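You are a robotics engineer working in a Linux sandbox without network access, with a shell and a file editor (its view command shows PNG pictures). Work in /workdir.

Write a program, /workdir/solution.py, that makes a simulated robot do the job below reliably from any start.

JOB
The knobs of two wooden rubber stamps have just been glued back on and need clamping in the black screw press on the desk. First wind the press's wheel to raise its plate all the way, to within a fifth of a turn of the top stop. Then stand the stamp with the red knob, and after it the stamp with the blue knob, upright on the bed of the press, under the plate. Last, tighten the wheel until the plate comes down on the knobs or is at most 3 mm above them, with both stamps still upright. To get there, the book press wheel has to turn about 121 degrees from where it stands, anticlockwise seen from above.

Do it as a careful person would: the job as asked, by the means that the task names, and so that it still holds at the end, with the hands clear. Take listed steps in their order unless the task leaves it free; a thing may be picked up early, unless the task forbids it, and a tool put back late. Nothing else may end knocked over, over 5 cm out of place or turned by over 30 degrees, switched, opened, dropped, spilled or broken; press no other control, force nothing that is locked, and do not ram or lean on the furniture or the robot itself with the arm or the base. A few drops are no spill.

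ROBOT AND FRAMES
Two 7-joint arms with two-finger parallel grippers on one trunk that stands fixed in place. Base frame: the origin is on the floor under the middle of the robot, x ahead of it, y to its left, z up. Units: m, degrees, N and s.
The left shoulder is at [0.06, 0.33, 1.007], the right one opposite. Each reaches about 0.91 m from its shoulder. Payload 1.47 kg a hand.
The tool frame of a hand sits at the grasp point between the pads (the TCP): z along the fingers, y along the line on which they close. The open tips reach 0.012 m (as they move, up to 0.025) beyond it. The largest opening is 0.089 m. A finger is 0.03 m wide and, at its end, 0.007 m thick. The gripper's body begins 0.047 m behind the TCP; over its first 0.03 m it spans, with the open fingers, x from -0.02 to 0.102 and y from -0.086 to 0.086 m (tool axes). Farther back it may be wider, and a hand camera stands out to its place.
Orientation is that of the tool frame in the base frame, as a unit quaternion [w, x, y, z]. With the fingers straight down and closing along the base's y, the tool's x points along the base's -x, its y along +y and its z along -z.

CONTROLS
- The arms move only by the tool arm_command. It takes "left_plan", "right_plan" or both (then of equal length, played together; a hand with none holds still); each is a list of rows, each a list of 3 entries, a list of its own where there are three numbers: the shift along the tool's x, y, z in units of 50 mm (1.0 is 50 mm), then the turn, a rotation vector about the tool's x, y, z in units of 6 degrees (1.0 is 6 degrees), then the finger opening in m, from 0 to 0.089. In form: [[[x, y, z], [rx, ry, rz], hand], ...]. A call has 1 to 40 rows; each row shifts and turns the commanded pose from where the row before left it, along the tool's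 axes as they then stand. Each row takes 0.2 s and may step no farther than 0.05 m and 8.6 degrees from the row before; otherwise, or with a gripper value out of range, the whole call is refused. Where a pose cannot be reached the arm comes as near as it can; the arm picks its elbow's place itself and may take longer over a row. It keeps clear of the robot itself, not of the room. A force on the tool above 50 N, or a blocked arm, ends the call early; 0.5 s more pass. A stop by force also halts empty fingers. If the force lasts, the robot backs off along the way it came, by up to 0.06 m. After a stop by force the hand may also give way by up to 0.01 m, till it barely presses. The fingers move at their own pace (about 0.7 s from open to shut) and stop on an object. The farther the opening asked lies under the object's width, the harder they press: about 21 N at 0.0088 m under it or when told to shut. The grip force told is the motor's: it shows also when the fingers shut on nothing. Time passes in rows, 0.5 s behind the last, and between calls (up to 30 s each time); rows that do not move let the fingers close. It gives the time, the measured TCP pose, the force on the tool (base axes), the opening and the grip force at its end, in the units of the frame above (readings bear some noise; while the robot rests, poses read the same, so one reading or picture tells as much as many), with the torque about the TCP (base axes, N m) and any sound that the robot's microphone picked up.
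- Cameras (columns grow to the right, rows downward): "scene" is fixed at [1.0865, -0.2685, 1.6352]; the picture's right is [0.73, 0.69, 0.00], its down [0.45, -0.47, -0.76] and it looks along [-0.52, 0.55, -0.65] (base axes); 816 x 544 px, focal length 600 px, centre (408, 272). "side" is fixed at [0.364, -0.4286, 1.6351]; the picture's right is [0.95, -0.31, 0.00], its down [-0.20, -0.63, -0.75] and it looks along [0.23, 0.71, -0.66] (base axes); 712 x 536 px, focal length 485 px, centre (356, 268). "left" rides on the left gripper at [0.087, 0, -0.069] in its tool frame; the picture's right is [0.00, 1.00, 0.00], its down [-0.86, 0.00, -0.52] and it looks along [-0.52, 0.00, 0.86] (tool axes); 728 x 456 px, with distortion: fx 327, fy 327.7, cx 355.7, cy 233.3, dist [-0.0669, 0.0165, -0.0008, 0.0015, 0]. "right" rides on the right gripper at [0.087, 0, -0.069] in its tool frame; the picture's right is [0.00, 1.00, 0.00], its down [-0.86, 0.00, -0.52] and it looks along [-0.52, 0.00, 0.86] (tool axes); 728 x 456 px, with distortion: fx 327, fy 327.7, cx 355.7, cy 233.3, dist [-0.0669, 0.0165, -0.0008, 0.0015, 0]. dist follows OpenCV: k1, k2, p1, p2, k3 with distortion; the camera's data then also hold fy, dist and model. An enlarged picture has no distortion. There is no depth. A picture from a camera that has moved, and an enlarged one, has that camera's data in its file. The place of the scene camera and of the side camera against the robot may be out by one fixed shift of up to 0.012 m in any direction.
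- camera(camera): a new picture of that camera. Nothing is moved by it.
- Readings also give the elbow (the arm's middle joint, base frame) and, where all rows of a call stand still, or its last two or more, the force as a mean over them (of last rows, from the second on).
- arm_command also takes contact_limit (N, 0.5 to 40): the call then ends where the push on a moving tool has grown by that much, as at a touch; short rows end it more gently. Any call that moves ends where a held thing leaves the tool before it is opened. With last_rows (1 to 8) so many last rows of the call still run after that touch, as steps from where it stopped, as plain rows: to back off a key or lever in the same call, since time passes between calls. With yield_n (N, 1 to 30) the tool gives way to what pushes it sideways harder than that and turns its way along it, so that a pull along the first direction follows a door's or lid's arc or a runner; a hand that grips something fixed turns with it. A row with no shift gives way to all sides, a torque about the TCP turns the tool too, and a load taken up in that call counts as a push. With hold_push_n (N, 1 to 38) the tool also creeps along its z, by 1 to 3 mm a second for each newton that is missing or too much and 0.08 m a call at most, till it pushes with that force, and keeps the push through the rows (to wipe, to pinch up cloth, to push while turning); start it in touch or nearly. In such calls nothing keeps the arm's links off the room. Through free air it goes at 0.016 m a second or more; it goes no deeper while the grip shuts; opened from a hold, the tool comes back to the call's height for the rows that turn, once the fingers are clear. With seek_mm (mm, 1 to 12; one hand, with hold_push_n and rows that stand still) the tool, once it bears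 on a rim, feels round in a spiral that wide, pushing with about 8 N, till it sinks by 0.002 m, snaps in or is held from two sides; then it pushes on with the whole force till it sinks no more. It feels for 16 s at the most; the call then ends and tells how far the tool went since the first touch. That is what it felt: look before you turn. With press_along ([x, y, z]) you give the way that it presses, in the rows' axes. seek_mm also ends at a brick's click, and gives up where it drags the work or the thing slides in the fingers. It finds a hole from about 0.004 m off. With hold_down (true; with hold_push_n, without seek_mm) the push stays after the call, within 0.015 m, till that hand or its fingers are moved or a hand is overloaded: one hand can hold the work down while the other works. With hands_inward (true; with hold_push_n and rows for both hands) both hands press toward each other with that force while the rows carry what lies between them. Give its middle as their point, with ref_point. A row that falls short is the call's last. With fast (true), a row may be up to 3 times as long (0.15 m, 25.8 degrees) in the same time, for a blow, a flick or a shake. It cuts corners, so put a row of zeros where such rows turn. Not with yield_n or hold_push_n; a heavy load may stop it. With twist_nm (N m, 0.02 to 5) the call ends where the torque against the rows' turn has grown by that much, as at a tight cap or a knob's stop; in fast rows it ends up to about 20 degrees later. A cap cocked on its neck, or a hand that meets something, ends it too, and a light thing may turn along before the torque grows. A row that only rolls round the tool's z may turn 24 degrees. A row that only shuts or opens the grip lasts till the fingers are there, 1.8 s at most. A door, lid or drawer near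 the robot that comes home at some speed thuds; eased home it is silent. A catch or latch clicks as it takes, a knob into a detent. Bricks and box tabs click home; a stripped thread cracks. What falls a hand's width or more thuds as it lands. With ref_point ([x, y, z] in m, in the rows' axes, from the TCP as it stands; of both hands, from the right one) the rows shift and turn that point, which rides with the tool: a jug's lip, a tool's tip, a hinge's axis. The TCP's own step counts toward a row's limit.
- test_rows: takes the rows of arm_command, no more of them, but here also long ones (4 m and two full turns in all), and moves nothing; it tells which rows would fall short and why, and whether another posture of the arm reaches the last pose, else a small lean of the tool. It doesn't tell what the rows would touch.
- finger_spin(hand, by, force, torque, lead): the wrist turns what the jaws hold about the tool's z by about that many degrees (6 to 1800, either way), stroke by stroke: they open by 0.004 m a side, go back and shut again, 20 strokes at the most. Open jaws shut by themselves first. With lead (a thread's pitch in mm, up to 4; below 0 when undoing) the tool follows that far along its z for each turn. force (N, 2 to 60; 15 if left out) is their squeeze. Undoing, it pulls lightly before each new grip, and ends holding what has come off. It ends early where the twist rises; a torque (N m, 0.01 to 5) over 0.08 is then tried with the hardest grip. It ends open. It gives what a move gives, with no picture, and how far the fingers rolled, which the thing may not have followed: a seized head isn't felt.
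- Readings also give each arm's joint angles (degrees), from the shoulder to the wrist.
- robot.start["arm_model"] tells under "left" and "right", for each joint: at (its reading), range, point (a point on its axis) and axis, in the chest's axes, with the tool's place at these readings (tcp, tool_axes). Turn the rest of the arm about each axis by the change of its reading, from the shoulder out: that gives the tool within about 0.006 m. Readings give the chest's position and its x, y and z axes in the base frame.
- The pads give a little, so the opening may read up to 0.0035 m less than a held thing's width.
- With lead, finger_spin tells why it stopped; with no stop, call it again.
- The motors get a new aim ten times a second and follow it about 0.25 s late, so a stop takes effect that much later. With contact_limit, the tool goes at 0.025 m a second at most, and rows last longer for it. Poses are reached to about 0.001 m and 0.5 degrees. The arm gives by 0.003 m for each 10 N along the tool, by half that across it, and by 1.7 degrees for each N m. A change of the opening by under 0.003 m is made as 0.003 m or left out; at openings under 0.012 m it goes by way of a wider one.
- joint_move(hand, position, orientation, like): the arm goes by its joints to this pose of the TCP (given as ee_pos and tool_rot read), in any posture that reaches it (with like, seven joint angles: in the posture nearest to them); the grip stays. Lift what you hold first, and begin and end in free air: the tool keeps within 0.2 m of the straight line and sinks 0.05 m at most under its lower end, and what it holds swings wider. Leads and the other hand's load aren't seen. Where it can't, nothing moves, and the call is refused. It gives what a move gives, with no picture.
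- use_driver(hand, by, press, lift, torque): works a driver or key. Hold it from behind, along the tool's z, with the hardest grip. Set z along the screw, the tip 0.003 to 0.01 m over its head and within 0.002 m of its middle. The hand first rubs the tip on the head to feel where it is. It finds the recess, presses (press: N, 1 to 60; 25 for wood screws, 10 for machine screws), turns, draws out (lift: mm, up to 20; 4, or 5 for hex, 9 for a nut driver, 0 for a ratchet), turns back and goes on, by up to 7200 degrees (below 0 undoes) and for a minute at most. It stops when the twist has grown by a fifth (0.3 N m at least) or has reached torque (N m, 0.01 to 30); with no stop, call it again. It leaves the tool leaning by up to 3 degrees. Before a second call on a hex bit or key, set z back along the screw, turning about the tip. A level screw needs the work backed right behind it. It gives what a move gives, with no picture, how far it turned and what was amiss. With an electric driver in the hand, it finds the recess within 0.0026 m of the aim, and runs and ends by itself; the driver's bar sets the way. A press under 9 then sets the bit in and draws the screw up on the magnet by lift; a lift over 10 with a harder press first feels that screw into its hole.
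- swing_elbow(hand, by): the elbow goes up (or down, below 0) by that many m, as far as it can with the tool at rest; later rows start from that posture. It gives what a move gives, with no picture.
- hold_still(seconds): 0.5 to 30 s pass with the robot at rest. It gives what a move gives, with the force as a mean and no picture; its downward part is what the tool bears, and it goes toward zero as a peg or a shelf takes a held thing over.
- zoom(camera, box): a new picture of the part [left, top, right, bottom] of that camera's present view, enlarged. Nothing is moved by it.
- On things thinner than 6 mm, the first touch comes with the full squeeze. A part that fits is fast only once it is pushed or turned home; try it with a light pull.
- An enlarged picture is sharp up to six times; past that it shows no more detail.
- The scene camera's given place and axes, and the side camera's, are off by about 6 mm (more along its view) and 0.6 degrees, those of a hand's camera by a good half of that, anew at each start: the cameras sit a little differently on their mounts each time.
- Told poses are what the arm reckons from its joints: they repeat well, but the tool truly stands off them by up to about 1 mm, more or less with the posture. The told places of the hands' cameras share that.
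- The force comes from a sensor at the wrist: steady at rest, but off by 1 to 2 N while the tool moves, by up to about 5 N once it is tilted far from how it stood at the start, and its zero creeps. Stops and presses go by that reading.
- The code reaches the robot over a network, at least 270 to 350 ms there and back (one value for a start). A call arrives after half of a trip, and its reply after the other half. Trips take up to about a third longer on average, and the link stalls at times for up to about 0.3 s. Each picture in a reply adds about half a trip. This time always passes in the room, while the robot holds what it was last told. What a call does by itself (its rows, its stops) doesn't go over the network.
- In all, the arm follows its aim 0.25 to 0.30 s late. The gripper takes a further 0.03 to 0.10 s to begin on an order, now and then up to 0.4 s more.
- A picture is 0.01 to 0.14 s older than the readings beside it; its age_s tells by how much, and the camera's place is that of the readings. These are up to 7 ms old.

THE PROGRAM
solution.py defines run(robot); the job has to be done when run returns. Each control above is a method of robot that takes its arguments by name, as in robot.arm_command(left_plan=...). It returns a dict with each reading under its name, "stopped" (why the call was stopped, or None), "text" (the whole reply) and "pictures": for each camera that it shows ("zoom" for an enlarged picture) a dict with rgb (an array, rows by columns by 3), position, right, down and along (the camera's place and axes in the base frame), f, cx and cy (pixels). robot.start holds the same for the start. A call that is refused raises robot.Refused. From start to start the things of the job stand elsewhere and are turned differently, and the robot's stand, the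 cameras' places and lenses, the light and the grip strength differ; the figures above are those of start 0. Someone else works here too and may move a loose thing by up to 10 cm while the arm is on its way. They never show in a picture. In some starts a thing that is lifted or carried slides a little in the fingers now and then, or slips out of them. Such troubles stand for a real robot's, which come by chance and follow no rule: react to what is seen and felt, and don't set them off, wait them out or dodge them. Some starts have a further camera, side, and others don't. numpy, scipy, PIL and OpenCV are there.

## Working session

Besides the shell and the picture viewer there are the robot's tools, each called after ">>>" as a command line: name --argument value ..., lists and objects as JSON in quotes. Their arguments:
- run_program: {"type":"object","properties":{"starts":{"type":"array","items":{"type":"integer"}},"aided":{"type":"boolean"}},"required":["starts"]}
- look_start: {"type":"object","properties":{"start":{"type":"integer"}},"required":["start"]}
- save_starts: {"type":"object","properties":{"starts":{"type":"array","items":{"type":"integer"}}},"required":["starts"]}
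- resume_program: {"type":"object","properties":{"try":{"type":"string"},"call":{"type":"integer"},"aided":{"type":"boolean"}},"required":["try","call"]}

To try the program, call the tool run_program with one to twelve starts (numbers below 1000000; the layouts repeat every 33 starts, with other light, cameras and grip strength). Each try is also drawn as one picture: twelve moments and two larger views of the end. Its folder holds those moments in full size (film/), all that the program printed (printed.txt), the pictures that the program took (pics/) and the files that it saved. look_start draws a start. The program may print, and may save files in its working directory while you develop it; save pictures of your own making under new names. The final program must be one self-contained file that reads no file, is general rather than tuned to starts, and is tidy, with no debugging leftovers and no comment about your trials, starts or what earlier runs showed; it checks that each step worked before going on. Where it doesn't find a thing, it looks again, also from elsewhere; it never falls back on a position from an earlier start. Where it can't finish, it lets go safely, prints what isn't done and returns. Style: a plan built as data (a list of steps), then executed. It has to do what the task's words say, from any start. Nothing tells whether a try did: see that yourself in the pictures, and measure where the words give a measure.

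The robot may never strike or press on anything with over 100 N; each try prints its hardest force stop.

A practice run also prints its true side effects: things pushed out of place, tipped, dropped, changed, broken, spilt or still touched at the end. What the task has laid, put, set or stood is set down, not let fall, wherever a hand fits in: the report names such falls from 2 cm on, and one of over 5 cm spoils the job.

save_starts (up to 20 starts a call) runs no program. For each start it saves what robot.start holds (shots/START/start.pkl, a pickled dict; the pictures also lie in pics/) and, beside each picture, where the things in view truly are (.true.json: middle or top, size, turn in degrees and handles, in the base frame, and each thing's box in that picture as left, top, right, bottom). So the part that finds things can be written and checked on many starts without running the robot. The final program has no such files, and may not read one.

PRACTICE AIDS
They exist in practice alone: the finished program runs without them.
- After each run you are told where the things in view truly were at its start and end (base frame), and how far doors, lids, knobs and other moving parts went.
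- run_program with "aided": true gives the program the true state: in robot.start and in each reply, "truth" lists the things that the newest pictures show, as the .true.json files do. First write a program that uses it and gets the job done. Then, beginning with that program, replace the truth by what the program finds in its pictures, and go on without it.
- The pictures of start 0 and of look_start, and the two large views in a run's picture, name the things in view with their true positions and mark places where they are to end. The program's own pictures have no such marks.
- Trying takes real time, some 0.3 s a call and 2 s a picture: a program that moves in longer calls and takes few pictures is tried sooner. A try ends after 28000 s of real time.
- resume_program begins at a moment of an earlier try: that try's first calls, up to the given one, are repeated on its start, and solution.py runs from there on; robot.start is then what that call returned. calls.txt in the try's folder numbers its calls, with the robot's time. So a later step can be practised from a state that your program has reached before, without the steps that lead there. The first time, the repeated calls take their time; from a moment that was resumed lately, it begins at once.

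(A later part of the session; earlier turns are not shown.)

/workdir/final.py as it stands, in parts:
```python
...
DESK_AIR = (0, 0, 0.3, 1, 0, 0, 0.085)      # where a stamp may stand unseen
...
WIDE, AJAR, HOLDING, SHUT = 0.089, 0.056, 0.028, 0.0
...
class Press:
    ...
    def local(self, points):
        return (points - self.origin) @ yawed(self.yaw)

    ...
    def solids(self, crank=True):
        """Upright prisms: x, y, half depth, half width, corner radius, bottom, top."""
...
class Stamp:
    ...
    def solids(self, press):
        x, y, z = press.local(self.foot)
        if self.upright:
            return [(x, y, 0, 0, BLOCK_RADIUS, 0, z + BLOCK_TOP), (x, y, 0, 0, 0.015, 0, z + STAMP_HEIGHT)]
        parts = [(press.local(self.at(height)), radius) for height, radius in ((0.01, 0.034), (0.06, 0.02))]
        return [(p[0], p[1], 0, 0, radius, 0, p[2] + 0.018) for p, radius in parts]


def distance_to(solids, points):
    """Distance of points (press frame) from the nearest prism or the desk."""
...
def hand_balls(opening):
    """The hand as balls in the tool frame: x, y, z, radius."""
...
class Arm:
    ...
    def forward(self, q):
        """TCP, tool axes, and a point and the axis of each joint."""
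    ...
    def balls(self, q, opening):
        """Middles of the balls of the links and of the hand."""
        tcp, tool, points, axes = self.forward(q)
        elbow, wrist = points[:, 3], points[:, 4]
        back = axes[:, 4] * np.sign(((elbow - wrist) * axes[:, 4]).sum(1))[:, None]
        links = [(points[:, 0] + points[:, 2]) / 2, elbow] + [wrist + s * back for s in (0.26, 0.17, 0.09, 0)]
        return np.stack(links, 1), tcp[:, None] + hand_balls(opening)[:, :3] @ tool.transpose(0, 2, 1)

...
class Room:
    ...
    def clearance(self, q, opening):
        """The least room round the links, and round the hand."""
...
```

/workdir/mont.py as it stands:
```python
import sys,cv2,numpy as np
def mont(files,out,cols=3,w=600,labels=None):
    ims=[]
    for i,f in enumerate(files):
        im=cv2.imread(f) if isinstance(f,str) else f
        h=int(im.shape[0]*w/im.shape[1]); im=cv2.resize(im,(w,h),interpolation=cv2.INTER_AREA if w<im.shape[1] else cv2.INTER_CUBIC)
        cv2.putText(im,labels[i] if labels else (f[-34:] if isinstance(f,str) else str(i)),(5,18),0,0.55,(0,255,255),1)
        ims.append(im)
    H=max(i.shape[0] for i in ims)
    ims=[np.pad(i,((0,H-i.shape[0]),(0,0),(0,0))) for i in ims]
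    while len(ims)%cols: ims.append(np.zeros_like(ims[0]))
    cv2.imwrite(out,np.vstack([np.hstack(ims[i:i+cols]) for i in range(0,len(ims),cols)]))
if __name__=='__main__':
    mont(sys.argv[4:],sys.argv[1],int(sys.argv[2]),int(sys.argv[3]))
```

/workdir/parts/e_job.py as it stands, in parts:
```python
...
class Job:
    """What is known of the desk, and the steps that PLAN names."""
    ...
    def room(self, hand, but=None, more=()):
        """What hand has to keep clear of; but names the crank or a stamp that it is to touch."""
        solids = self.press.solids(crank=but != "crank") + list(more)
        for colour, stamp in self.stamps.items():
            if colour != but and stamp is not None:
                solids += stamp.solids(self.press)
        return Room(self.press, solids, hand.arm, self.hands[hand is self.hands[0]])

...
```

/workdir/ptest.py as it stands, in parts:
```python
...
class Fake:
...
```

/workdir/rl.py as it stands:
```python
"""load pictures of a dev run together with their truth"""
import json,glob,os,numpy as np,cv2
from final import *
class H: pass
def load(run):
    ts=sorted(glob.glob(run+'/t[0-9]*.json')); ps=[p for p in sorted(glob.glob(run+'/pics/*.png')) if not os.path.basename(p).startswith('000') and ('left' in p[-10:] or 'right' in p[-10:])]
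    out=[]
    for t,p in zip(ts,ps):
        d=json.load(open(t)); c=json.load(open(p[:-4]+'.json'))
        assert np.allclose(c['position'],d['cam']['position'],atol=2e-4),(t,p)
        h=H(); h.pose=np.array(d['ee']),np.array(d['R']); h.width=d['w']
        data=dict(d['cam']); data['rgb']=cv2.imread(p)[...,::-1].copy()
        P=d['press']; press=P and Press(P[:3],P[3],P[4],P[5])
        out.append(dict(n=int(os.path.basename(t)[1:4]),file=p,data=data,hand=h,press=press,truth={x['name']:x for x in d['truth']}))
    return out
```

View /workdir/runs/013_start30/film.png

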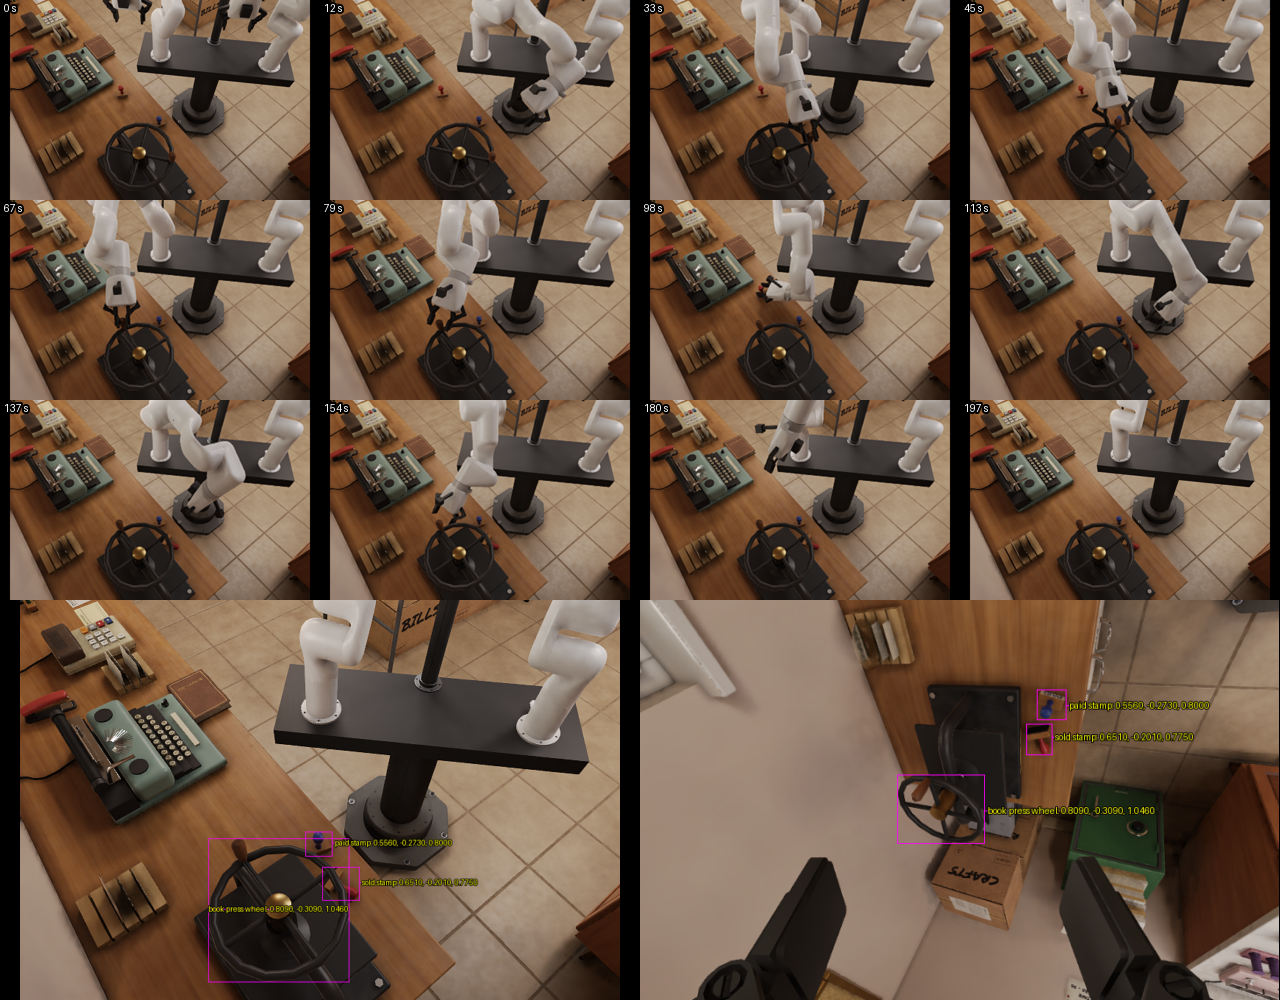

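```bash
cd /workdir && grep -v "CRANK\|picture\|blue" runs/013_start18/log.txt | sed -n '/WAY ways_into/,$p' | cut -c1-220 | head -70; grep -n "STAMP red" runs/013_start18/log.txt | awk -F"'true'" '{print $2}' | cut -d"'" -f1 | uniq -c
```

```text
  WAY ways_into_press 0.4s ({'dip': 19.972, 'roll': 0.0, 'azimuth': 15.999, 'facing': 0.604, 'spot': [-0.079, 0.056, 0.026], 'height': 0.037, 'hold': 0.011, 'via': [-0.186, -0.02, 0.0]}, array([ 65.,  55.,  -0.,  82.,  9
#48 94 joint l [0.783  0.1534 1.2086] F [-1.   0.8 -1.1] w 0.0556 [ 54  25 -47  85  74  14 -66]  dq 3  
#49 96 joint l [ 0.7152 -0.0071  1.0554] F [-0.8  0.1 -1.2] w 0.0556 [ 60  40 -25  84  86 -27 -55]  dq 1  
#50 98 joint l [ 0.522  -0.0542  0.8965] F [-1.3  1.  -0.8] w 0.0556 [ 64  55   1  83  96 -70 -44]  dq 1  
#51 100 arm_c l [ 0.5221 -0.0545  0.8965] F [-1.   0.7 -0.8] w 0.0887 [ 64  55   1  83  97 -70 -45]   
  STAMP red (array([-0.206, -0.353,  0.   ]), array([0., 0., 1.])) ('true', [0.576, -0.039, 0.8], 0, 'err [ 0.5 -2.9 -8.1]')
#53 104 arm_c l [ 0.567  -0.0447  0.8526] F [-1.4  0.7 -0.5] w 0.0556 [ 61  63   0  76  94 -66 -44]   
  STAMP red (array([-0.206, -0.353,  0.   ]), array([0., 0., 1.])) ('true', [0.576, -0.039, 0.8], 0, 'err [ 1.3 -2.8 -8.1]')
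#55 107 arm_c l [ 0.5674 -0.0444  0.808 ] F [-1.5  0.5 -0.6] w 0.0556 [ 61  69   0  73  93 -66 -41]   
#56 109 arm_c l [ 0.5671 -0.0443  0.8074] F [-1.4  0.4 -0.4] w 0.022 [ 61  69   0  73  93 -66 -41]   
#57 110 arm_c l [ 0.5673 -0.0445  0.8079] F [-1.2  0.5 -0.6] w 0.056 [ 61  70  -1  73  92 -66 -40]   
#58 111 arm_c l [ 0.5673 -0.0445  0.8079] F [-1.2  0.6 -0.6] w 0.056 [ 61  70  -1  73  92 -66 -40]   
  STAMP red (array([-0.204, -0.359,  0.   ]), array([0., 0., 1.])) ('true', [0.578, -0.043, 0.8], 0, 'err [ 0.3 -4.3 -8.1]')
#60 114 arm_c l [ 0.5393 -0.0524  0.8979] F [-0.9  0.4 -0.4] w 0.056 [ 62  56   2  81  95 -69 -46]   
  WAY ways_into_press 0.3s ({'dip': 18.452, 'roll': 0.0, 'azimuth': -68.489, 'facing': -1.38, 'spot': [-0.079, 0.073, 0.026], 'height': 0.037, 'hold': 0.011, 'via': [-0.196, -0.207, 0.0]}, array([ 133.,  -76.,  -98.,  13
#61 116 joint l [ 0.5472 -0.0227  1.324 ] F [-1.3  0.2 -1.5] w 0.056 [ 82  11 -28  98  69 -52 -64]  dq 4  
#62 118 joint l [0.6449 0.163  1.3089] F [-1.6 -0.2 -1.1] w 0.056 [106 -30 -65 117  40 -31 -75]  dq 7  
#63 120 joint l [ 0.5588 -0.0041  0.8939] F [-0.6 -0.5 -1.4] w 0.056 [ 133  -76 -100  133   10  -15  -92]  dq 8  
#64 122 arm_c l [ 0.5603 -0.0028  0.8953] F [-0.5 -0.3 -1.6] w 0.0887 [ 133  -76 -100  133   10  -15  -91]   
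  STAMP red (array([-0.207, -0.358,  0.   ]), array([0., 0., 1.])) ('true', [0.578, -0.043, 0.8], 0, 'err [-2.4 -3.3 -8.1]')
#66 125 arm_c l [ 0.5717 -0.0371  0.8523] F [-0.7 -0.1 -1.5] w 0.056 [ 141  -82 -105  126    7  -18  -94]   
  STAMP red (array([-0.207, -0.357,  0.   ]), array([0., 0., 1.])) ('true', [0.578, -0.043, 0.8], 0, 'err [-2.2 -3.1 -8.1]')
#68 129 arm_c l [ 0.5715 -0.0364  0.8073] F [-0.6  0.  -1.9] w 0.056 [ 142  -89 -108  124    2  -18  -96]   
#69 130 arm_c l [ 0.5716 -0.0363  0.8073] F [-0.7  0.  -1.9] w 0.0212 [ 142  -89 -108  124    3  -18  -96]   
#70 132 arm_c l [ 0.5716 -0.0363  0.8074] F [-0.7 -0.1 -1.9] w 0.056 [ 142  -89 -108  124    2  -18  -96]   
#71 133 arm_c l [ 0.5716 -0.0363  0.8074] F [-0.7 -0.1 -1.9] w 0.056 [ 142  -89 -108  124    2  -18  -96]   
  STAMP red (array([-0.21 , -0.358,  0.   ]), array([0., 0., 1.])) ('true', [0.576, -0.044, 0.8], 0, 'err [-3.4 -2.4 -8.1]')
#73 135 arm_c l [ 0.5609 -0.0101  0.897 ] F [-1.   0.1 -2.1] w 0.056 [ 134  -75 -101  132    8  -15  -89]   
  WAY ways_into_press 0.4s ({'dip': 13.521, 'roll': 0.0, 'azimuth': -42.601, 'facing': 3.271, 'spot': [-0.072, 0.084, 0.026], 'height': 0.037, 'hold': 0.011, 'via': [-0.202, -0.236, 0.0]}, array([ 149.,  -88., -101.,  13
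#74 138 joint l [ 0.5444 -0.0183  0.9478] F [-0.9  0.1 -1.9] w 0.056 [143 -89 -90 139  15 -54 -86]  dq 0  
#75 139 joint l [ 0.5361 -0.0128  0.891 ] F [-0.8  0.3 -1.7] w 0.056 [ 148  -88 -101  139    3  -64  -86]  dq 0  
#76 140 arm_c l [ 0.5362 -0.0128  0.8911] F [-0.7  0.4 -1.5] w 0.0887 [ 148  -88 -101  139    4  -64  -86]   
  STAMP red (array([-0.208, -0.359,  0.   ]), array([0., 0., 1.])) ('true', [0.576, -0.044, 0.8], 0, 'err [-1.  -3.1 -8.1]')
#78 144 arm_c l [ 0.5676 -0.0397  0.8514] F [-1.2  0.  -1.5] w 0.056 [ 154  -93 -105  128   -2  -60  -86]   
  STAMP red (array([-0.208, -0.359,  0.   ]), array([0., 0., 1.])) ('true', [0.576, -0.044, 0.8], 0, 'err [-1.  -4.  -8.1]')
#80 147 arm_c l [ 0.5673 -0.0406  0.8069] F [-1.2  0.7 -1.5] w 0.056 [ 155  -99 -109  125   -9  -59  -86]   
#81 149 arm_c l [ 0.5669 -0.0407  0.8064] F [-1.1  0.4 -1.6] w 0.0209 [ 155  -99 -109  125   -9  -59  -86]   
#82 150 arm_c l [ 0.5669 -0.0408  0.8065] F [-1.   0.3 -1.5] w 0.0556 [ 155  -99 -109  125   -9  -59  -86]   
#83 152 arm_c l [ 0.5669 -0.0407  0.8065] F [-1.1  0.4 -1.6] w 0.0556 [ 155  -99 -109  125   -9  -59  -86]   
  STAMP red (array([-0.213, -0.36 ,  0.   ]), array([0., 0., 1.])) ('true', [0.571, -0.045, 0.8], 0, 'err [-1.5 -4.  -8.1]')
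#85 154 arm_c l [ 0.5454 -0.0206  0.8935] F [-1.1  0.4 -1.7] w 0.0556 [ 150  -88 -101  136    4  -63  -86]   
  WAY ways_into_press 0.4s ({'dip': 13.767, 'roll': 0.0, 'azimuth': -65.963, 'facing': -2.337, 'spot': [-0.072, 0.062, 0.026], 'height': 0.037, 'hold': 0.011, 'via': [-0.194, -0.114, 0.0]}, array([ 132.,  -83., -101.,  1
#86 156 joint l [0.5319 0.0104 0.9477] F [-1.  -0.4 -1.9] w 0.0556 [136 -85 -98 146  -2 -50 -95]  dq 3  
#87 158 joint l [ 0.5491 -0.0035  0.8907] F [-0.4 -0.5 -1.9] w 0.0556 [ 132  -84 -101  136    2  -22  -91]  dq 1  
#88 159 arm_c l [ 0.5489 -0.0037  0.8907] F [-0.6 -0.1 -1.7] w 0.0887 [ 132  -84 -101  137    2  -22  -91]   
  STAMP red (array([-0.213, -0.36 ,  0.   ]), array([0., 0., 1.])) ('true', [0.571, -0.045, 0.8], 0, 'err [-1.7 -3.9 -8.1]')
#90 163 arm_c l [ 0.5648 -0.0395  0.8513] F [-0.7  0.  -2.1] w 0.0556 [ 140  -90 -105  128   -1  -23  -93]   
  STAMP red (array([-0.213, -0.36 ,  0.   ]), array([0., 0., 1.])) ('true', [0.571, -0.045, 0.8], 0, 'err [-1.4 -4.  -8.1]')
#92 166 arm_c l [ 0.5649 -0.0396  0.8066] F [-0.8  0.1 -1.6] w 0.0556 [ 140  -97 -108  126   -6  -22  -96]   
#93 168 arm_c l [ 0.5649 -0.0396  0.8062] F [-0.8  0.  -1.7] w 0.0203 [ 140  -97 -108  126   -6  -22  -96]   
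#94 169 arm_c l [ 0.5648 -0.0396  0.8063] F [-0.6  0.1 -1.6] w 0.0563 [ 140  -97 -108  126   -6  -22  -96]   
#95 170 arm_c l [ 0.5648 -0.0396  0.8063] F [-0.7  0.2 -1.6] w 0.0563 [ 140  -97 -108  126   -6  -22  -96]   
  STAMP red (array([-0.216, -0.361,  0.   ]), array([0., 0., 1.])) ('true', [0.569, -0.046, 0.8], 0, 'err [-2.7 -3.7 -8.1]')
#97 173 arm_c l [ 0.5532 -0.0129  0.893 ] F [-0.7  0.2 -2. ] w 0.0563 [ 134  -83 -102  135    0  -22  -88]   
  WAY ways_into_press 0.4s ({'dip': 13.497, 'roll': 0.0, 'azimuth': -28.926, 'facing': 0.762, 'spot': [-0.07, 0.056, 0.026], 'height': 0.037, 'hold': 0.011, 'via': [-0.194, -0.174, 0.0]}, array([ 164.,  -90., -101.,  132
#98 175 joint l [ 0.536  -0.0669  0.9591] F [-1.1  0.1 -1.9] w 0.0563 [152 -80 -95 135   9 -53 -80]  dq 5  
#99 177 joint l [ 0.5232 -0.0257  0.8903] F [-0.9  0.1 -1.6] w 0.0563 [ 164  -87 -103  132    6  -86  -80]  dq 3  
#100 178 arm_c l [ 0.5231 -0.0259  0.8903] F [-1.1  0.4 -1.5] w 0.0887 [ 165  -87 -103  132    6  -86  -80]   
  STAMP red (array([-0.214, -0.361,  0.   ]), array([0., 0., 1.])) ('true', [0.569, -0.046, 0.8], 0, 'err [-0.5 -3.8 -8.1]')
#102 182 arm_c l [ 0.5585 -0.0443  0.8509] F [-1.2  0.5 -1.4] w 0.056 [ 168  -90 -107  122    2  -80  -78]   
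  STAMP red (array([-0.213, -0.362,  0.   ]), array([0., 0., 1.])) ('true', [0.569, -0.046, 0.8], 0, 'err [ 0.5 -4.5 -8.1]')
#104 185 arm_c l [ 0.5598 -0.0449  0.8065] F [-0.9  0.3 -1.3] w 0.056 [ 169  -95 -112  118   -4  -79  -75]   
#105 187 arm_c l [ 0.5596 -0.0449  0.8064] F [-1.   0.3 -1.2] w 0.0209 [ 169  -95 -112  118   -4  -79  -75]   
#106 188 arm_c l [ 0.5596 -0.0449  0.8065] F [-1.1  0.3 -1.2] w 0.0556 [ 169  -95 -112  118   -4  -79  -75]   
#107 190 arm_c l [ 0.5596 -0.045   0.8065] F [-1.1  0.3 -1.1] w 0.0556 [ 169  -95 -112  118   -4  -79  -75]   
  STAMP red (array([-0.242, -0.389,  0.   ]), array([0., 0., 1.])) ('true', [0.567, -0.049, 0.8], 0, 'err [-26.3 -27.8  -8.1]')
#109 192 arm_c l [ 0.5344 -0.031   0.8934] F [-0.9  0.1 -1.4] w 0.0556 [ 165  -86 -102  130    7  -84  -80]   
  WAY ways_into_press 0.4s ({'dip': 15.965, 'roll': 0.0, 'azimuth': -54.635, 'facing': -1.423, 'spot': [-0.077, 0.059, 0.026], 'height': 0.037, 'hold': 0.011, 'via': [-0.223, -0.251, 0.0]}, array([ 145.,  -80., -102.,  1
#110 194 joint l [ 0.4902 -0.0437  0.9098] F [-1.4  0.1 -1.3] w 0.0556 [156 -80 -98 141  14 -70 -83]  dq 4  
#111 195 joint l [ 0.5127 -0.0366  0.8931] F [-0.9 -0.1 -1.6] w 0.0556 [ 145  -80 -102  141    5  -49  -84]  dq 0  
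      8 , [0.576, -0.039, 0.8], 0, 
      3 , [0.578, -0.043, 0.8], 0, 
      3 , [0.576, -0.044, 0.8], 0, 
      3 , [0.571, -0.045, 0.8], 0, 
      3 , [0.569, -0.046, 0.8], 0, 
      4 , [0.567, -0.049, 0.8], 0, 
      3 , [0.565, -0.051, 0.8], 0, 
      3 , [0.562, -0.054, 0.8], 0, 
      3 , [0.56, -0.054, 0.8], 0, 
      3 , [0.557, -0.057, 0.8], 0, 
      3 , [0.554, -0.057, 0.8], 0, 
      4 , [0.551, -0.058, 0.8], 0, 
      3 , [0.55, -0.058, 0.8], 0, 
      3 , [0.547, -0.061, 0.8], 0, 
      3 , [0.609, 0.369, 0.8], 0, 
      3 , [0.608, 0.366, 0.8], 0, 
      3 , [0.607, 0.364, 0.8], 0, 
      3 , [0.605, 0.362, 0.8], 0, 
      3 , [0.603, 0.36, 0.8], 0, 
      3 , [0.603, 0.357, 0.8], 0, 
      3 , [0.603, 0.355, 0.8], 0, 
      3 , [0.602, 0.353, 0.8], 0, 
      3 , [0.603, 0.35, 0.8], 0, 
      4 , [0.601, 0.347, 0.8], 0, 
      3 , [0.6, 0.345, 0.8], 0, 
      3 , [0.6, 0.343, 0.8], 0, 
      3 , [0.599, 0.34, 0.8], 0, 
      3 , [0.598, 0.337, 0.8], 0, 
      3 , [0.597, 0.334, 0.8], 0, 
      3 , [0.595, 0.332, 0.8], 0, 
      3 , [0.592, 0.329, 0.8], 0, 
      3 , [0.592, 0.327, 0.8], 0, 
      3 , [0.592, 0.324, 0.8], 0, 
      3 , [0.589, 0.321, 0.8], 0, 
      3 , [0.587, 0.317, 0.8], 0, 
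      4 , [0.587, 0.314, 0.8], 0, 
      3 , [0.584, 0.311, 0.8], 0, 
      3 , [0.584, 0.308, 0.8], 0, 
      3 , [0.584, 0.305, 0.8], 0, 
      3 , [0.581, 0.302, 0.8], 0, 
      3 , [0.581, 0.299, 0.8], 0, 
      3 , [0.578, 0.297, 0.8], 0, 
      3 , [0.577, 0.295, 0.8], 0, 
      4 , [0.575, 0.291, 0.8], 0, 
      3 , [0.573, 0.289, 0.8], 0, 
      3 , [0.57, 0.287, 0.8], 0, 
      4 , [0.568, 0.283, 0.8], 0, 
      3 , [0.564, 0.282, 0.8], 0, 
      3 , [0.563, 0.28, 0.8], 0, 
      3 , [0.56, 0.278, 0.8], 0, 
      3 , [0.559, 0.275, 0.8], 0, 
      3 , [0.558, 0.269, 0.8], 0, 
      3 , [0.556, 0.267, 0.8], 0, 
      3 , [0.554, 0.262, 0.8], 0, 
      3 , [0.552, 0.258, 0.8], 0, 
      3 , [0.549, 0.256, 0.8], 0, 
      3 , [0.547, 0.253, 0.8], 0, 
      3 , [0.545, 0.25, 0.8], 0, 
      4 , [0.543, 0.247, 0.8], 0, 
      3 , [0.541, 0.244, 0.8], 0, 
      3 , [0.538, 0.242, 0.8], 0, 
      3 , [0.535, 0.239, 0.8], 0, 
      3 , [0.532, 0.237, 0.8], 0, 
      3 , [0.529, 0.236, 0.8], 0, 
      3 , [0.528, 0.235, 0.8], 0, 
      3 , [0.525, 0.232, 0.8], 0, 
      3 , [0.523, 0.231, 0.8], 0, 
      3 , [0.52, 0.231, 0.8], 0, 
      3 , [0.518, 0.228, 0.8], 0, 
      3 , [0.516, 0.225, 0.8], 0, 
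      1 , [0.488, 0.221, 0.794], 36, 
```

View /workdir/runs/013_start18/film.png

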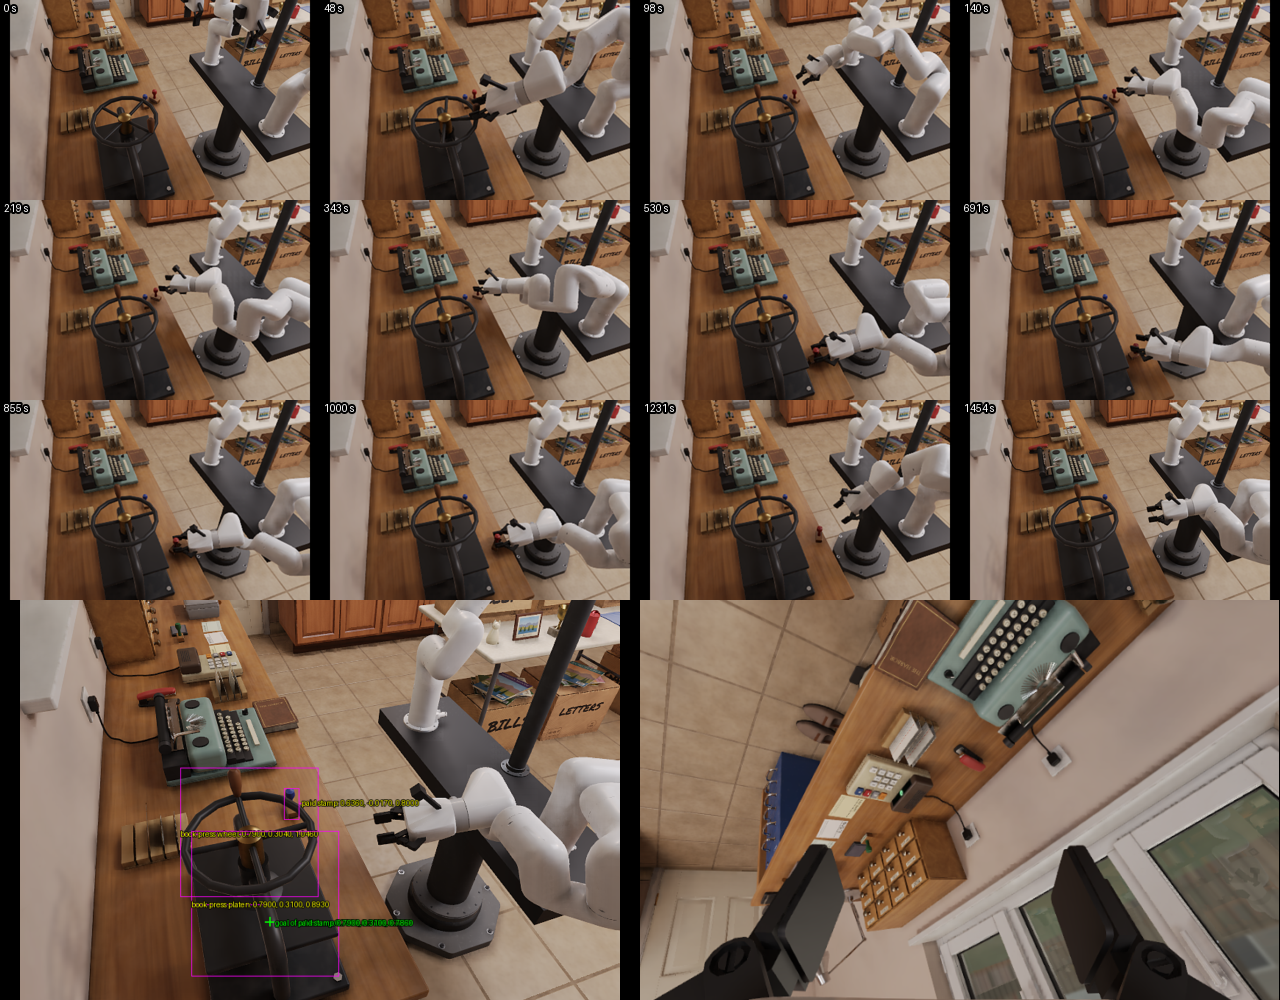

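```bash
cd /workdir && for d in runs/012_* runs/013_*; do echo $d $(grep "PRESS" $d/log.txt | tail -2 | sed 's/.*match//; s/(.err., array//') $(grep CRANK $d/log.txt | tail -1 | sed 's/.*array//'); done; ls runs/013_start18/pics | head -14;  grep -B8 -A3 "CRANK.*None" runs/013_start18/log.txt | cut -c1-200
```

```text
runs/012_start0 0.288 ([ 2.1, 1.7, -0.5]), -0.6) 0.128 ([ 2.4, 1.5, -0.4]), -0.5) ([ 0.9, 0.7, -0.4]))
runs/012_start20 0.285 ([-2.7, -0.1, 0.3]), 0.0) 0.130 ([-2.1, 0.2, -0. ]), -0.1) ([-2.3, -0.8, -0. ]))
runs/013_start18 0.319 ([-3.5, -3.7, -8.2]), -1.0) 0.143 ([-3.1, -3.8, -8.1]), -1.0) ([-1.3, -2.2, -8.1]))
runs/013_start2 0.287 ([-1.5, 3.2, -1.3]), -0.0) 0.134 ([-0.3, 2.9, -1.6]), -0.2) ([ 0.9, 0.5, -1.6]))
runs/013_start20 0.284 ([-2.2, 0.5, -0.1]), -0.0) 0.131 ([-2.1, 0.5, 0. ]), -0.1) ([-0.9, 0.3, 0. ]))
runs/013_start23 0.322 ([-0.8, -0.1, -1.7]), -0.2) 0.141 ([-0.4, -0.1, -1.9]), -0.3) ([-0.9, -0.5, -1.9]))
runs/013_start3 0.274 ([3.3, 3.3, 2.8]), -0.7) 0.124 ([2.8, 2.9, 3.6]), -0.1) ([1.5, 1. , 3.6]))
runs/013_start30 0.313 ([-0.7, -1.4, 2.2]), -0.1) 0.130 ([-0.5, -1.3, 2.2]), -0.2) ([-0.2, -0.5, 2.2]))
runs/013_start4 0.261 ([-0.6, -1.2, 3.5]), 0.1) 0.124 ([ 0.5, -2.2, 3.5]), 0.1) ([-0.1, -1.6, 3.5]))
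runs/013_start5 0.303 ([ 3.3, -0.5, 5.5]), -0.5) 0.126 ([ 3.7, -0.5, 5.3]), -0.1) ([ 1.6, -1.4, 5.3]))
000_left.json
000_left.png
000_right.json
000_right.png
000_scene.json
000_scene.png
000_side.json
000_side.png
006_left.json
006_left.png
010_left.json
010_left.png
015_left.json
015_left.png
#4 10 joint l [0.5211 0.3904 1.1173] F [-1.   0.1 -0.8] w 0.0887 [ 32 -44 -36 152  39   3 -66]  dq 1  
#5 picture left
  WAY  0.0s ({'tcp': [0.602, 0.299, 1.209]}, array([ -8., -20.,  10., 122.,  15.,  27., -15.]))
#6 12 joint l [0.5562 0.3542 1.2049] F [-1.   0.2 -0.5] w 0.0887 [ 12 -32 -13 137  27  14 -40]  dq 0  
#7 14 joint l [0.6017 0.2988 1.2089] F [-0.9  0.7 -0.2] w 0.0887 [ -7 -20   9 122  15  27 -15]  dq 1  
#8 picture left
  PRESS [0.7865 0.3063 0.7518] -1.0 match 0.319 ('err', array([-3.5, -3.7, -8.2]), -1.0)
  PRESS [0.7869 0.3062 0.7519] -1.0 match 0.143 ('err', array([-3.1, -3.8, -8.1]), -1.0)
  CRANK 129.0 (was None) clear 1.28 ('err -1.5', 'now 140.5', array([-3.1, -3.8, -8.1]))
  STAMP red (array([-0.211, -0.35 ,  0.   ]), array([0., 0., 1.])) ('true', [0.576, -0.039, 0.8], 0, 'err [-6.1 -1.2 -8.1]')
  STAMP blue (array([-0.152, -0.328,  0.   ]), array([0., 0., 1.])) ('true', [0.636, -0.017, 0.8], 0, 'err [-6.1 -1.9 -8.1]')
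  STAMP red (array([-0.213, -0.351,  0.   ]), array([0., 0., 1.])) ('true', [0.576, -0.039, 0.8], 0, 'err [-7.5 -2.5 -8.1]')
```

```bash
cd /workdir && for d in runs/013_start{2,3,4,5,20,23}; do echo "== $d"; grep "HELD\|left the tool\|WAY ways.*dip\|MISS\|Could" $d/log.txt | sed "s/'roll': 0.0, //; s/'hold.: [0-9.]*, //; s/array//g; s/'//g" | cut -c1-190; done
```

```text
== runs/013_start2
  WAY ways_into_press 0.3s ({dip: 17.319, azimuth: -38.31, facing: -3.874, spot: [-0.08, 0.08, 0.026], height: 0.037, via: [-0.14, 0.003, 0.0]}, ([-37.,  78.,  79., 140.,  11., -61., -81.]))
#58 119 joint l [-0.0748  0.4462  1.5773] F [ 0.2 -0.2  0. ] w 0.0558 [ 41  48 172 137 -17 -68  74]  dq 182 MISS [  28.  -75.    3.  133.   16.  -79. -108.]  
#61 126 joint l [0.4071 0.1013 1.4918] F [-0.2 -0.1 -0.2] w 0.0558 [-31  66 139 126  10 -73 -29]  dq 16 MISS [-19.  74. 144. 125.   8. -75. -44.]  
#62 128 joint l [0.4073 0.1013 1.4918] F [ 0.4 -0.2  0. ] w 0.0558 [-32  65 139 126  10 -73 -27]  dq 17 MISS [-19.  74. 144. 125.   8. -75. -44.]  
  HELD 9335  (2, ([-9.4,  0.5, 16. ]))
  HELD 8817 iou 0.86 (4, ([-9.6,  1.6, 15.7]))
  WAY ways_into_press 0.3s ({dip: 19.427, azimuth: -28.925, facing: -0.102, spot: [-0.079, -0.038, 0.026], height: 0.037, via: [-0.215, -0.149, 0.0]}, ([-54.,  66.,  77., 158.,   8., -66., -
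  HELD 8584 iou 0.88 (2, ([-8.1,  0.6, 15.9]))
  HELD 8450 iou 0.92 (2, ([-8.4,  0.6, 16. ]))
== runs/013_start3
  WAY ways_into_press 0.3s ({dip: 19.548, azimuth: 7.418, facing: -4.035, spot: [-0.082, -0.075, 0.026], height: 0.037, via: [-0.18, -0.331, 0.0]}, ([ 40.,  63.,  33.,  74.,  68., -77., -56.
  HELD 8957  (3, ([-14.6,   1.3,  15.4]))
  HELD 8237 iou 0.88 (3, ([-14.1,   1.7,  15.6]))
  WAY ways_into_press 0.3s ({dip: 18.881, azimuth: -30.169, facing: 2.373, spot: [-0.08, 0.04, 0.026], height: 0.037, via: [-0.2, -0.026, 0.0]}, ([-42.,  56.,  73., 160.,   9., -74., -55.]))
  HELD 8198 iou 0.89 (1, ([-13.5,   0.8,  15.4]))
  HELD 7969 iou 0.88 (2, ([-13.8,   1.1,  15.4]))
#108 203 joint l [0.66   0.1867 1.347 ] F [ 0.9 -1.  -0.3] w 0.0887 [ 115  -29  -67  100 -114   68   28]  dq 25 MISS [ 133.  -54.  -61.  103. -135.   90.   16.]  
#109 205 joint l [0.7643 0.1964 1.1721] F [ 0.6 -0.6 -0.3] w 0.0887 [ 139  -47  -90   86 -100   64   69]  dq 31 MISS [ 147.  -77.  -63.   89. -130.   91.   58.]  
#159 304 joint l [0.8164 0.2289 1.1916] F [ 0.7 -0.5  0.3] w 0.0556 [137 -50 -96  80 -98  40  50]  dq 13 MISS [ 137.  -61.  -84.   80. -108.   50.   47.]  
#160 306 joint l [0.7427 0.1787 1.2431] F [ 1.3 -0.5  0. ] w 0.0556 [ 124  -34  -92   97 -122   34   88]  dq 27 MISS [ 128.  -61.  -74.  100. -133.   54.   71.]  
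== runs/013_start4
  WAY ways_into_press 0.3s ({dip: 18.062, azimuth: 19.492, facing: 2.056, spot: [-0.079, -0.048, 0.026], height: 0.037, via: [-0.18, -0.173, 0.0]}, ([ 58.,  67.,   0.,  57.,  99., -71., -60.
  HELD 8403  (3, ([-13.9,  -0.8,  17.4]))
  HELD 8548 iou 0.76 (7, ([-14.8,  -2.5,  17.4]))
  WAY ways_into_press 0.3s ({dip: 14.107, azimuth: -24.824, facing: -6.248, spot: [-0.077, 0.063, 0.026], height: 0.037, via: [-0.169, -0.017, 0.0]}, ([  17.,    3.,  -22.,  149.,  143.,   5
  HELD 8901 iou 0.68 (3, ([-13.7,  -1.1,  17.9]))
  HELD 8981 iou 0.90 (3, ([-13. ,  -1.1,  18.1]))
  WAY ways_into_press 0.3s ({dip: 13.905, azimuth: -7.103, facing: -7.697, spot: [-0.077, 0.067, 0.026], height: 0.037, via: [-0.18, 0.07, 0.0]}, ([  94.,  -76., -105.,  155.,   -3.,  -58., 
  HELD 9551 iou 0.90 (3, ([-13.8,  -1.3,  17.5]))
  HELD 9220 iou 0.94 (3, ([-12.6,  -1.1,  18.1]))
  WAY ways_into_press 0.3s ({dip: 13.377, azimuth: -49.556, facing: -5.155, spot: [-0.072, -0.04, 0.026], height: 0.037, via: [-0.172, -0.132, 0.0]}, ([ 126.,  -76., -105.,  149.,   -7.,  -4
  HELD 8064 iou 0.81 (3, ([-13.4,  -1.3,  17.4]))
  HELD 8964 iou 0.84 (4, ([-13.6,  -1. ,  17.3]))
  WAY ways_into_press 0.3s ({dip: 13.533, azimuth: -13.569, facing: -3.609, spot: [-0.072, -0.061, 0.026], height: 0.037, via: [-0.18, -0.052, 0.0]}, ([ 109.,  -75., -106.,  156.,   -2.,  -6
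  HELD 9295 iou 0.94 (4, ([-13.2,  -1.1,  16.7]))
  HELD 8949 iou 0.95 (3, ([-12.9,  -0.8,  17.1]))
== runs/013_start5
  WAY ways_into_press 1.2s ({dip: 18.339, azimuth: -45.277, facing: 0.075, spot: [-0.078, 0.012, 0.026], height: 0.037, via: [-0.24, -0.131, 0.0]}, ([-22.,  71.,  76., 130.,  13., -55., -75.
  HELD 9096  (1, ([-16.5,  -0.2,  15.2]))
  HELD 8602 iou 0.88 (2, ([-16.1,   0.3,  14. ]))
  WAY ways_into_press 0.2s ({dip: 14.592, azimuth: 23.994, facing: 5.3, spot: [-0.078, -0.071, 0.026], height: 0.037, via: [-0.18, -0.074, 0.0]}, ([  18.,   17.,   19.,  131., -109.,   66., 
  HELD 8083 iou 0.83 (0, ([-17. ,  -0.3,  14. ]))
#89 167 arm_c l [0.6073 0.1804 0.8596] F [0.9 0.1 1.3] w 0.0 [  15   22   15  133 -126   63  155]  stopped in row 3 (left hand): the held thing left the tool; the commanded pose is now the m
  WAY ways_into_press 0.2s ({dip: 14.262, azimuth: 14.946, facing: -1.498, spot: [-0.074, -0.079, 0.026], height: 0.037, via: [-0.18, -0.081, 0.0]}, ([  16.,   13.,   17.,  137., -122.,   59
  HELD 8223 iou 0.89 (0, ([-17.6,  -0.4,  14.1]))
  HELD 8184 iou 0.93 (0, ([-17.8,  -0.2,  14. ]))
== runs/013_start20
  WAY ways_onto_desk 0.4s ({dip: 76.736, spot: [-0.193, 0.111, 0.0], azimuth: -21.745, facing: 29.674, height: 0.04, via: [-0.14, -0.035, 0.0]}, ([-45., -22.,  13., 146.,  21.,  49., -67.]))
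  HELD 11593  (0, ([-0.6, -0.1, 19.9]))
  HELD 10425 iou 0.87 (0, ([-2. , -0.2, 19.9]))
  WAY ways_into_press 0.4s ({dip: 13.562, azimuth: 43.982, facing: -4.393, spot: [-0.073, 0.081, 0.026], height: 0.037, via: [-0.183, 0.087, 0.0]}, ([ -26.,  -78., -107.,  170.,  -20.,   -8.
  HELD 9634 iou 0.38 (1, ([-11.8,   0.3,  13.2]))
  HELD 9176 iou 0.94 (1, ([-11.1,   0.9,  13.2]))
  WAY ways_into_press 0.2s ({dip: 15.479, azimuth: 4.026, facing: -7.202, spot: [-0.081, -0.015, 0.026], height: 0.037, via: [-0.158, -0.036, 0.0]}, ([ -4., -86., -93., 155., 154., -27., 110
#87 178 joint l [0.1944 0.7453 0.9973] F [ 0.3 -0.1 -0.3] w 0.0559 [ -13 -100 -103  164  -21   -6  -99]  dq 210 MISS [  -4. -105.  -86.  140.  141.  -13.  112.]  
#88 180 joint l [0.1798 0.7586 1.0319] F [ 0.2  0.  -0.1] w 0.0559 [-12 -87 -87 151  41  21 -67]  dq 20 MISS [-12. -96. -89. 153.  21.  17. -53.]  
  HELD 8780 iou 0.92 (1, ([-11.4,   1.3,  14.4]))
  HELD 8760 iou 0.93 (1, ([-11.3,   0.9,  14.1]))
#113 226 joint l [0.1994 0.7692 1.2091] F [ 0.  -0.2 -0.1] w 0.0888 [ -8 -64 -72 143 102  48 111]  dq 17 MISS [ -2. -82. -70. 142.  97.  31. 107.]  
#114 228 joint l [0.2776 0.3217 1.4032] F [ 0.1  0.2 -0.6] w 0.0888 [  5 -58 -31 127  69  86  93]  dq 16 MISS [ 21. -67. -33. 129.  58.  73.  98.]  
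#115 229 joint l [0.2775 0.3225 1.4034] F [ 0.2  0.  -0.2] w 0.0888 [  6 -58 -32 127  69  87  92]  dq 15 MISS [ 21. -67. -33. 129.  58.  73.  98.]  
#170 340 joint l [0.3049 0.7796 1.2421] F [ 0.4 -0.4  0.4] w 0.0559 [ 11 -43 -50 110 -38  55 -31]  dq 18 MISS [ 25. -56. -50. 108. -56.  67. -20.]  
#171 342 joint l [0.2199 0.7009 1.2882] F [ 0.1 -0.3  0.5] w 0.0559 [ -5 -53 -37 110 -23  69 -73]  dq 20 MISS [ 14. -65. -37. 108. -42.  79. -59.]  
#172 343 joint l [0.2199 0.7014 1.288 ] F [ 0.1 -0.2  0.4] w 0.0559 [ -5 -53 -37 110 -23  69 -73]  dq 20 MISS [ 14. -65. -37. 108. -42.  79. -59.]  
== runs/013_start23
#4 11 joint l [-0.0344  0.8223  1.3488] F [2.3 1.1 2.4] w 0.0888 [-45 -30 -29 107 -68  60 104]  dq 49 MISS [-94. -25.   1. 109. -43.  43.  92.]  
#5 14 joint l [0.0289 0.8346 1.3456] F [2.9 1.6 3.4] w 0.0888 [-155  -31   33  104 -118  -27  156]  dq 85 MISS [-70. -31. -20. 121. -81.  17.  92.]  
  WAY ways_onto_desk 0.6s ({dip: 65.007, spot: [-0.19, -0.023, 0.0], azimuth: 10.154, facing: 73.929, height: 0.04, via: [-0.101, -0.377, 0.0]}, ([  6.,  -4.,  -6., 138., -12.,  22.,  20.]))
  HELD 9819  (1, ([-1.5, -0. , 18.6]))
  HELD 9142 iou 0.88 (1, ([-1.7, -1.4, 17.9]))
  WAY ways_into_press 0.2s ({dip: 15.738, azimuth: 15.258, facing: -1.046, spot: [-0.077, 0.058, 0.026], height: 0.037, via: [-0.187, 0.003, 0.0]}, ([  -6.,   52.,  -99.,  162.,  104.,  123.
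  HELD 9474 iou 0.47 (2, ([-8.9, -0.8, 13.2]))
  HELD 9195 iou 0.91 (2, ([-9. , -0.8, 12.7]))
  WAY ways_onto_desk 0.7s ({dip: 40.384, roll: 180.0, spot: [-0.191, 0.038, 0.0], azimuth: 95.072, facing: 74.697, height: 0.015, via: [-0.194, -0.074, 0.0]}, ([ 86.,  23., -73., 126., -28.,
  HELD 10967 iou 0.33 (2, ([11.5, -1. ,  8.5]))
  HELD 9892 iou 0.81 (2, ([11.5, -0.1,  8.1]))
  WAY ways_into_press 0.2s ({dip: 18.904, azimuth: -23.426, facing: -8.061, spot: [-0.084, -0.027, 0.026], height: 0.037, via: [-0.184, -0.006, 0.0]}, ([ -76.,   27.,  -30.,  115.,   58.,  1
  HELD 7577 iou 0.32 (3, ([-8.5, -1.3, 13.5]))
  HELD 8262 iou 0.91 (3, ([-8.5, -0.6, 13.6]))
```

```bash
cd /workdir && cat > rep30.py <<'E'
from rl import *
from ptest import Fake
np.set_printoptions(precision=3,suppress=True,linewidth=200)
r=Fake(30); J=Job(r); L=load('runs/013_start30'); e=[x for x in L if x['n']==89][0]; J.press=e['press']; print(J.press.origin,J.press.yaw,J.press.crank,J.press.drop)
h=J.hands[1]; J.hands[0].joints=np.array([15,-30,0,75,0,105,-140.]); room=J.room(h,more=[DESK_AIR])
a=np.array([40,59,0,82,-90,95,141.]); b=np.array([-15,-30,0,75,0,105,141.])
s=np.linspace(0,.5,26)[:,None]; q=a+s*(b-a)
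l,hh=room.clearance(q,WIDE); tcp=h.arm.forward(q)[0]
links,hand=h.arm.balls(q,WIDE); d=distance_to(J.press.solids(),J.press.local(hand))-hand_balls(WIDE)[:,3]
for i in range(26): print(s[i],q[i].round(),tcp[i],J.press.local(tcp[i]),round(l[i],3),round(hh[i],3),d[i].argmin(),d[i].min().round(3))
E
python rep30.py
```

```text
[ 0.813 -0.305  0.762] -45.17741488506836 -90.52264913124151 0.0
[0.] [ 40.  59.   0.  82. -90.  95. 141.] [ 0.673 -0.145  0.853] [-0.211  0.013  0.091] 0.058 -0.021 10 0.023
[0.02] [ 39.  57.   0.  82. -88.  95. 141.] [ 0.675 -0.158  0.868] [-0.201  0.006  0.106] 0.076 -0.016 10 0.04
[0.04] [ 38.  55.   0.  82. -86.  95. 141.] [ 0.677 -0.171  0.882] [-0.191 -0.002  0.12 ] 0.092 -0.014 11 0.037
[0.06] [ 37.  54.   0.  82. -85.  96. 141.] [ 0.678 -0.184  0.896] [-0.181 -0.01   0.134] 0.093 -0.012 12 0.025
[0.08] [ 36.  52.   0.  81. -83.  96. 141.] [ 0.678 -0.196  0.91 ] [-0.171 -0.019  0.148] 0.097 0.004 12 0.014
[0.1] [ 34.  50.   0.  81. -81.  96. 141.] [ 0.678 -0.209  0.924] [-0.163 -0.028  0.161] 0.103 0.015 12 0.015
[0.12] [ 33.  48.   0.  81. -79.  96. 141.] [ 0.677 -0.221  0.937] [-0.154 -0.037  0.175] 0.112 0.027 12 0.027
[0.14] [ 32.  47.   0.  81. -77.  96. 141.] [ 0.676 -0.234  0.95 ] [-0.147 -0.047  0.188] 0.122 0.037 1 0.037
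[0.16] [ 31.  45.   0.  81. -76.  97. 141.] [ 0.674 -0.246  0.963] [-0.14  -0.057  0.2  ] 0.135 0.041 1 0.041
[0.18] [ 30.  43.   0.  81. -74.  97. 141.] [ 0.672 -0.258  0.975] [-0.133 -0.067  0.213] 0.148 0.031 16 0.031
[0.2] [ 29.  41.   0.  81. -72.  97. 141.] [ 0.669 -0.269  0.988] [-0.127 -0.077  0.225] 0.163 0.013 16 0.013
[0.22] [ 28.  39.   0.  80. -70.  97. 141.] [ 0.665 -0.28   1.   ] [-0.121 -0.088  0.237] 0.156 -0.003 16 -0.003
[0.24] [ 27.  38.   0.  80. -68.  97. 141.] [ 0.661 -0.291  1.012] [-0.116 -0.098  0.249] 0.151 -0.014 16 -0.014
[0.26] [ 26.  36.   0.  80. -67.  98. 141.] [ 0.657 -0.302  1.023] [-0.111 -0.109  0.261] 0.147 -0.014 15 -0.014
[0.28] [ 25.  34.   0.  80. -65.  98. 141.] [ 0.652 -0.312  1.035] [-0.107 -0.119  0.273] 0.146 -0.014 15 -0.014
[0.3] [ 24.  32.   0.  80. -63.  98. 141.] [ 0.647 -0.322  1.046] [-0.104 -0.13   0.284] 0.147 -0.007 14 -0.007
[0.32] [ 22.  31.   0.  80. -61.  98. 141.] [ 0.642 -0.332  1.058] [-0.101 -0.14   0.295] 0.15 0.0 14 0.0
[0.34] [ 21.  29.   0.  80. -59.  98. 141.] [ 0.636 -0.341  1.069] [-0.098 -0.151  0.306] 0.156 0.015 14 0.015
[0.36] [ 20.  27.   0.  79. -58.  99. 141.] [ 0.63 -0.35  1.08] [-0.096 -0.162  0.317] 0.163 0.03 12 0.03
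[0.38] [ 19.  25.   0.  79. -56.  99. 141.] [ 0.624 -0.358  1.091] [-0.095 -0.172  0.328] 0.173 0.038 15 0.038
[0.4] [ 18.  23.   0.  79. -54.  99. 141.] [ 0.617 -0.366  1.101] [-0.094 -0.182  0.339] 0.183 0.042 15 0.042
[0.42] [ 17.  22.   0.  79. -52.  99. 141.] [ 0.61  -0.374  1.112] [-0.093 -0.193  0.35 ] 0.195 0.051 15 0.051
[0.44] [ 16.  20.   0.  79. -50.  99. 141.] [ 0.603 -0.381  1.123] [-0.093 -0.203  0.36 ] 0.204 0.063 15 0.063
[0.46] [ 15.  18.   0.  79. -49. 100. 141.] [ 0.596 -0.388  1.133] [-0.094 -0.213  0.371] 0.205 0.077 14 0.077
[0.48] [ 14.  16.   0.  79. -47. 100. 141.] [ 0.588 -0.394  1.144] [-0.095 -0.222  0.382] 0.206 0.09 14 0.09
[0.5] [ 12.  14.   0.  78. -45. 100. 141.] [ 0.58  -0.4    1.154] [-0.096 -0.232  0.392] 0.206 0.104 14 0.104
```

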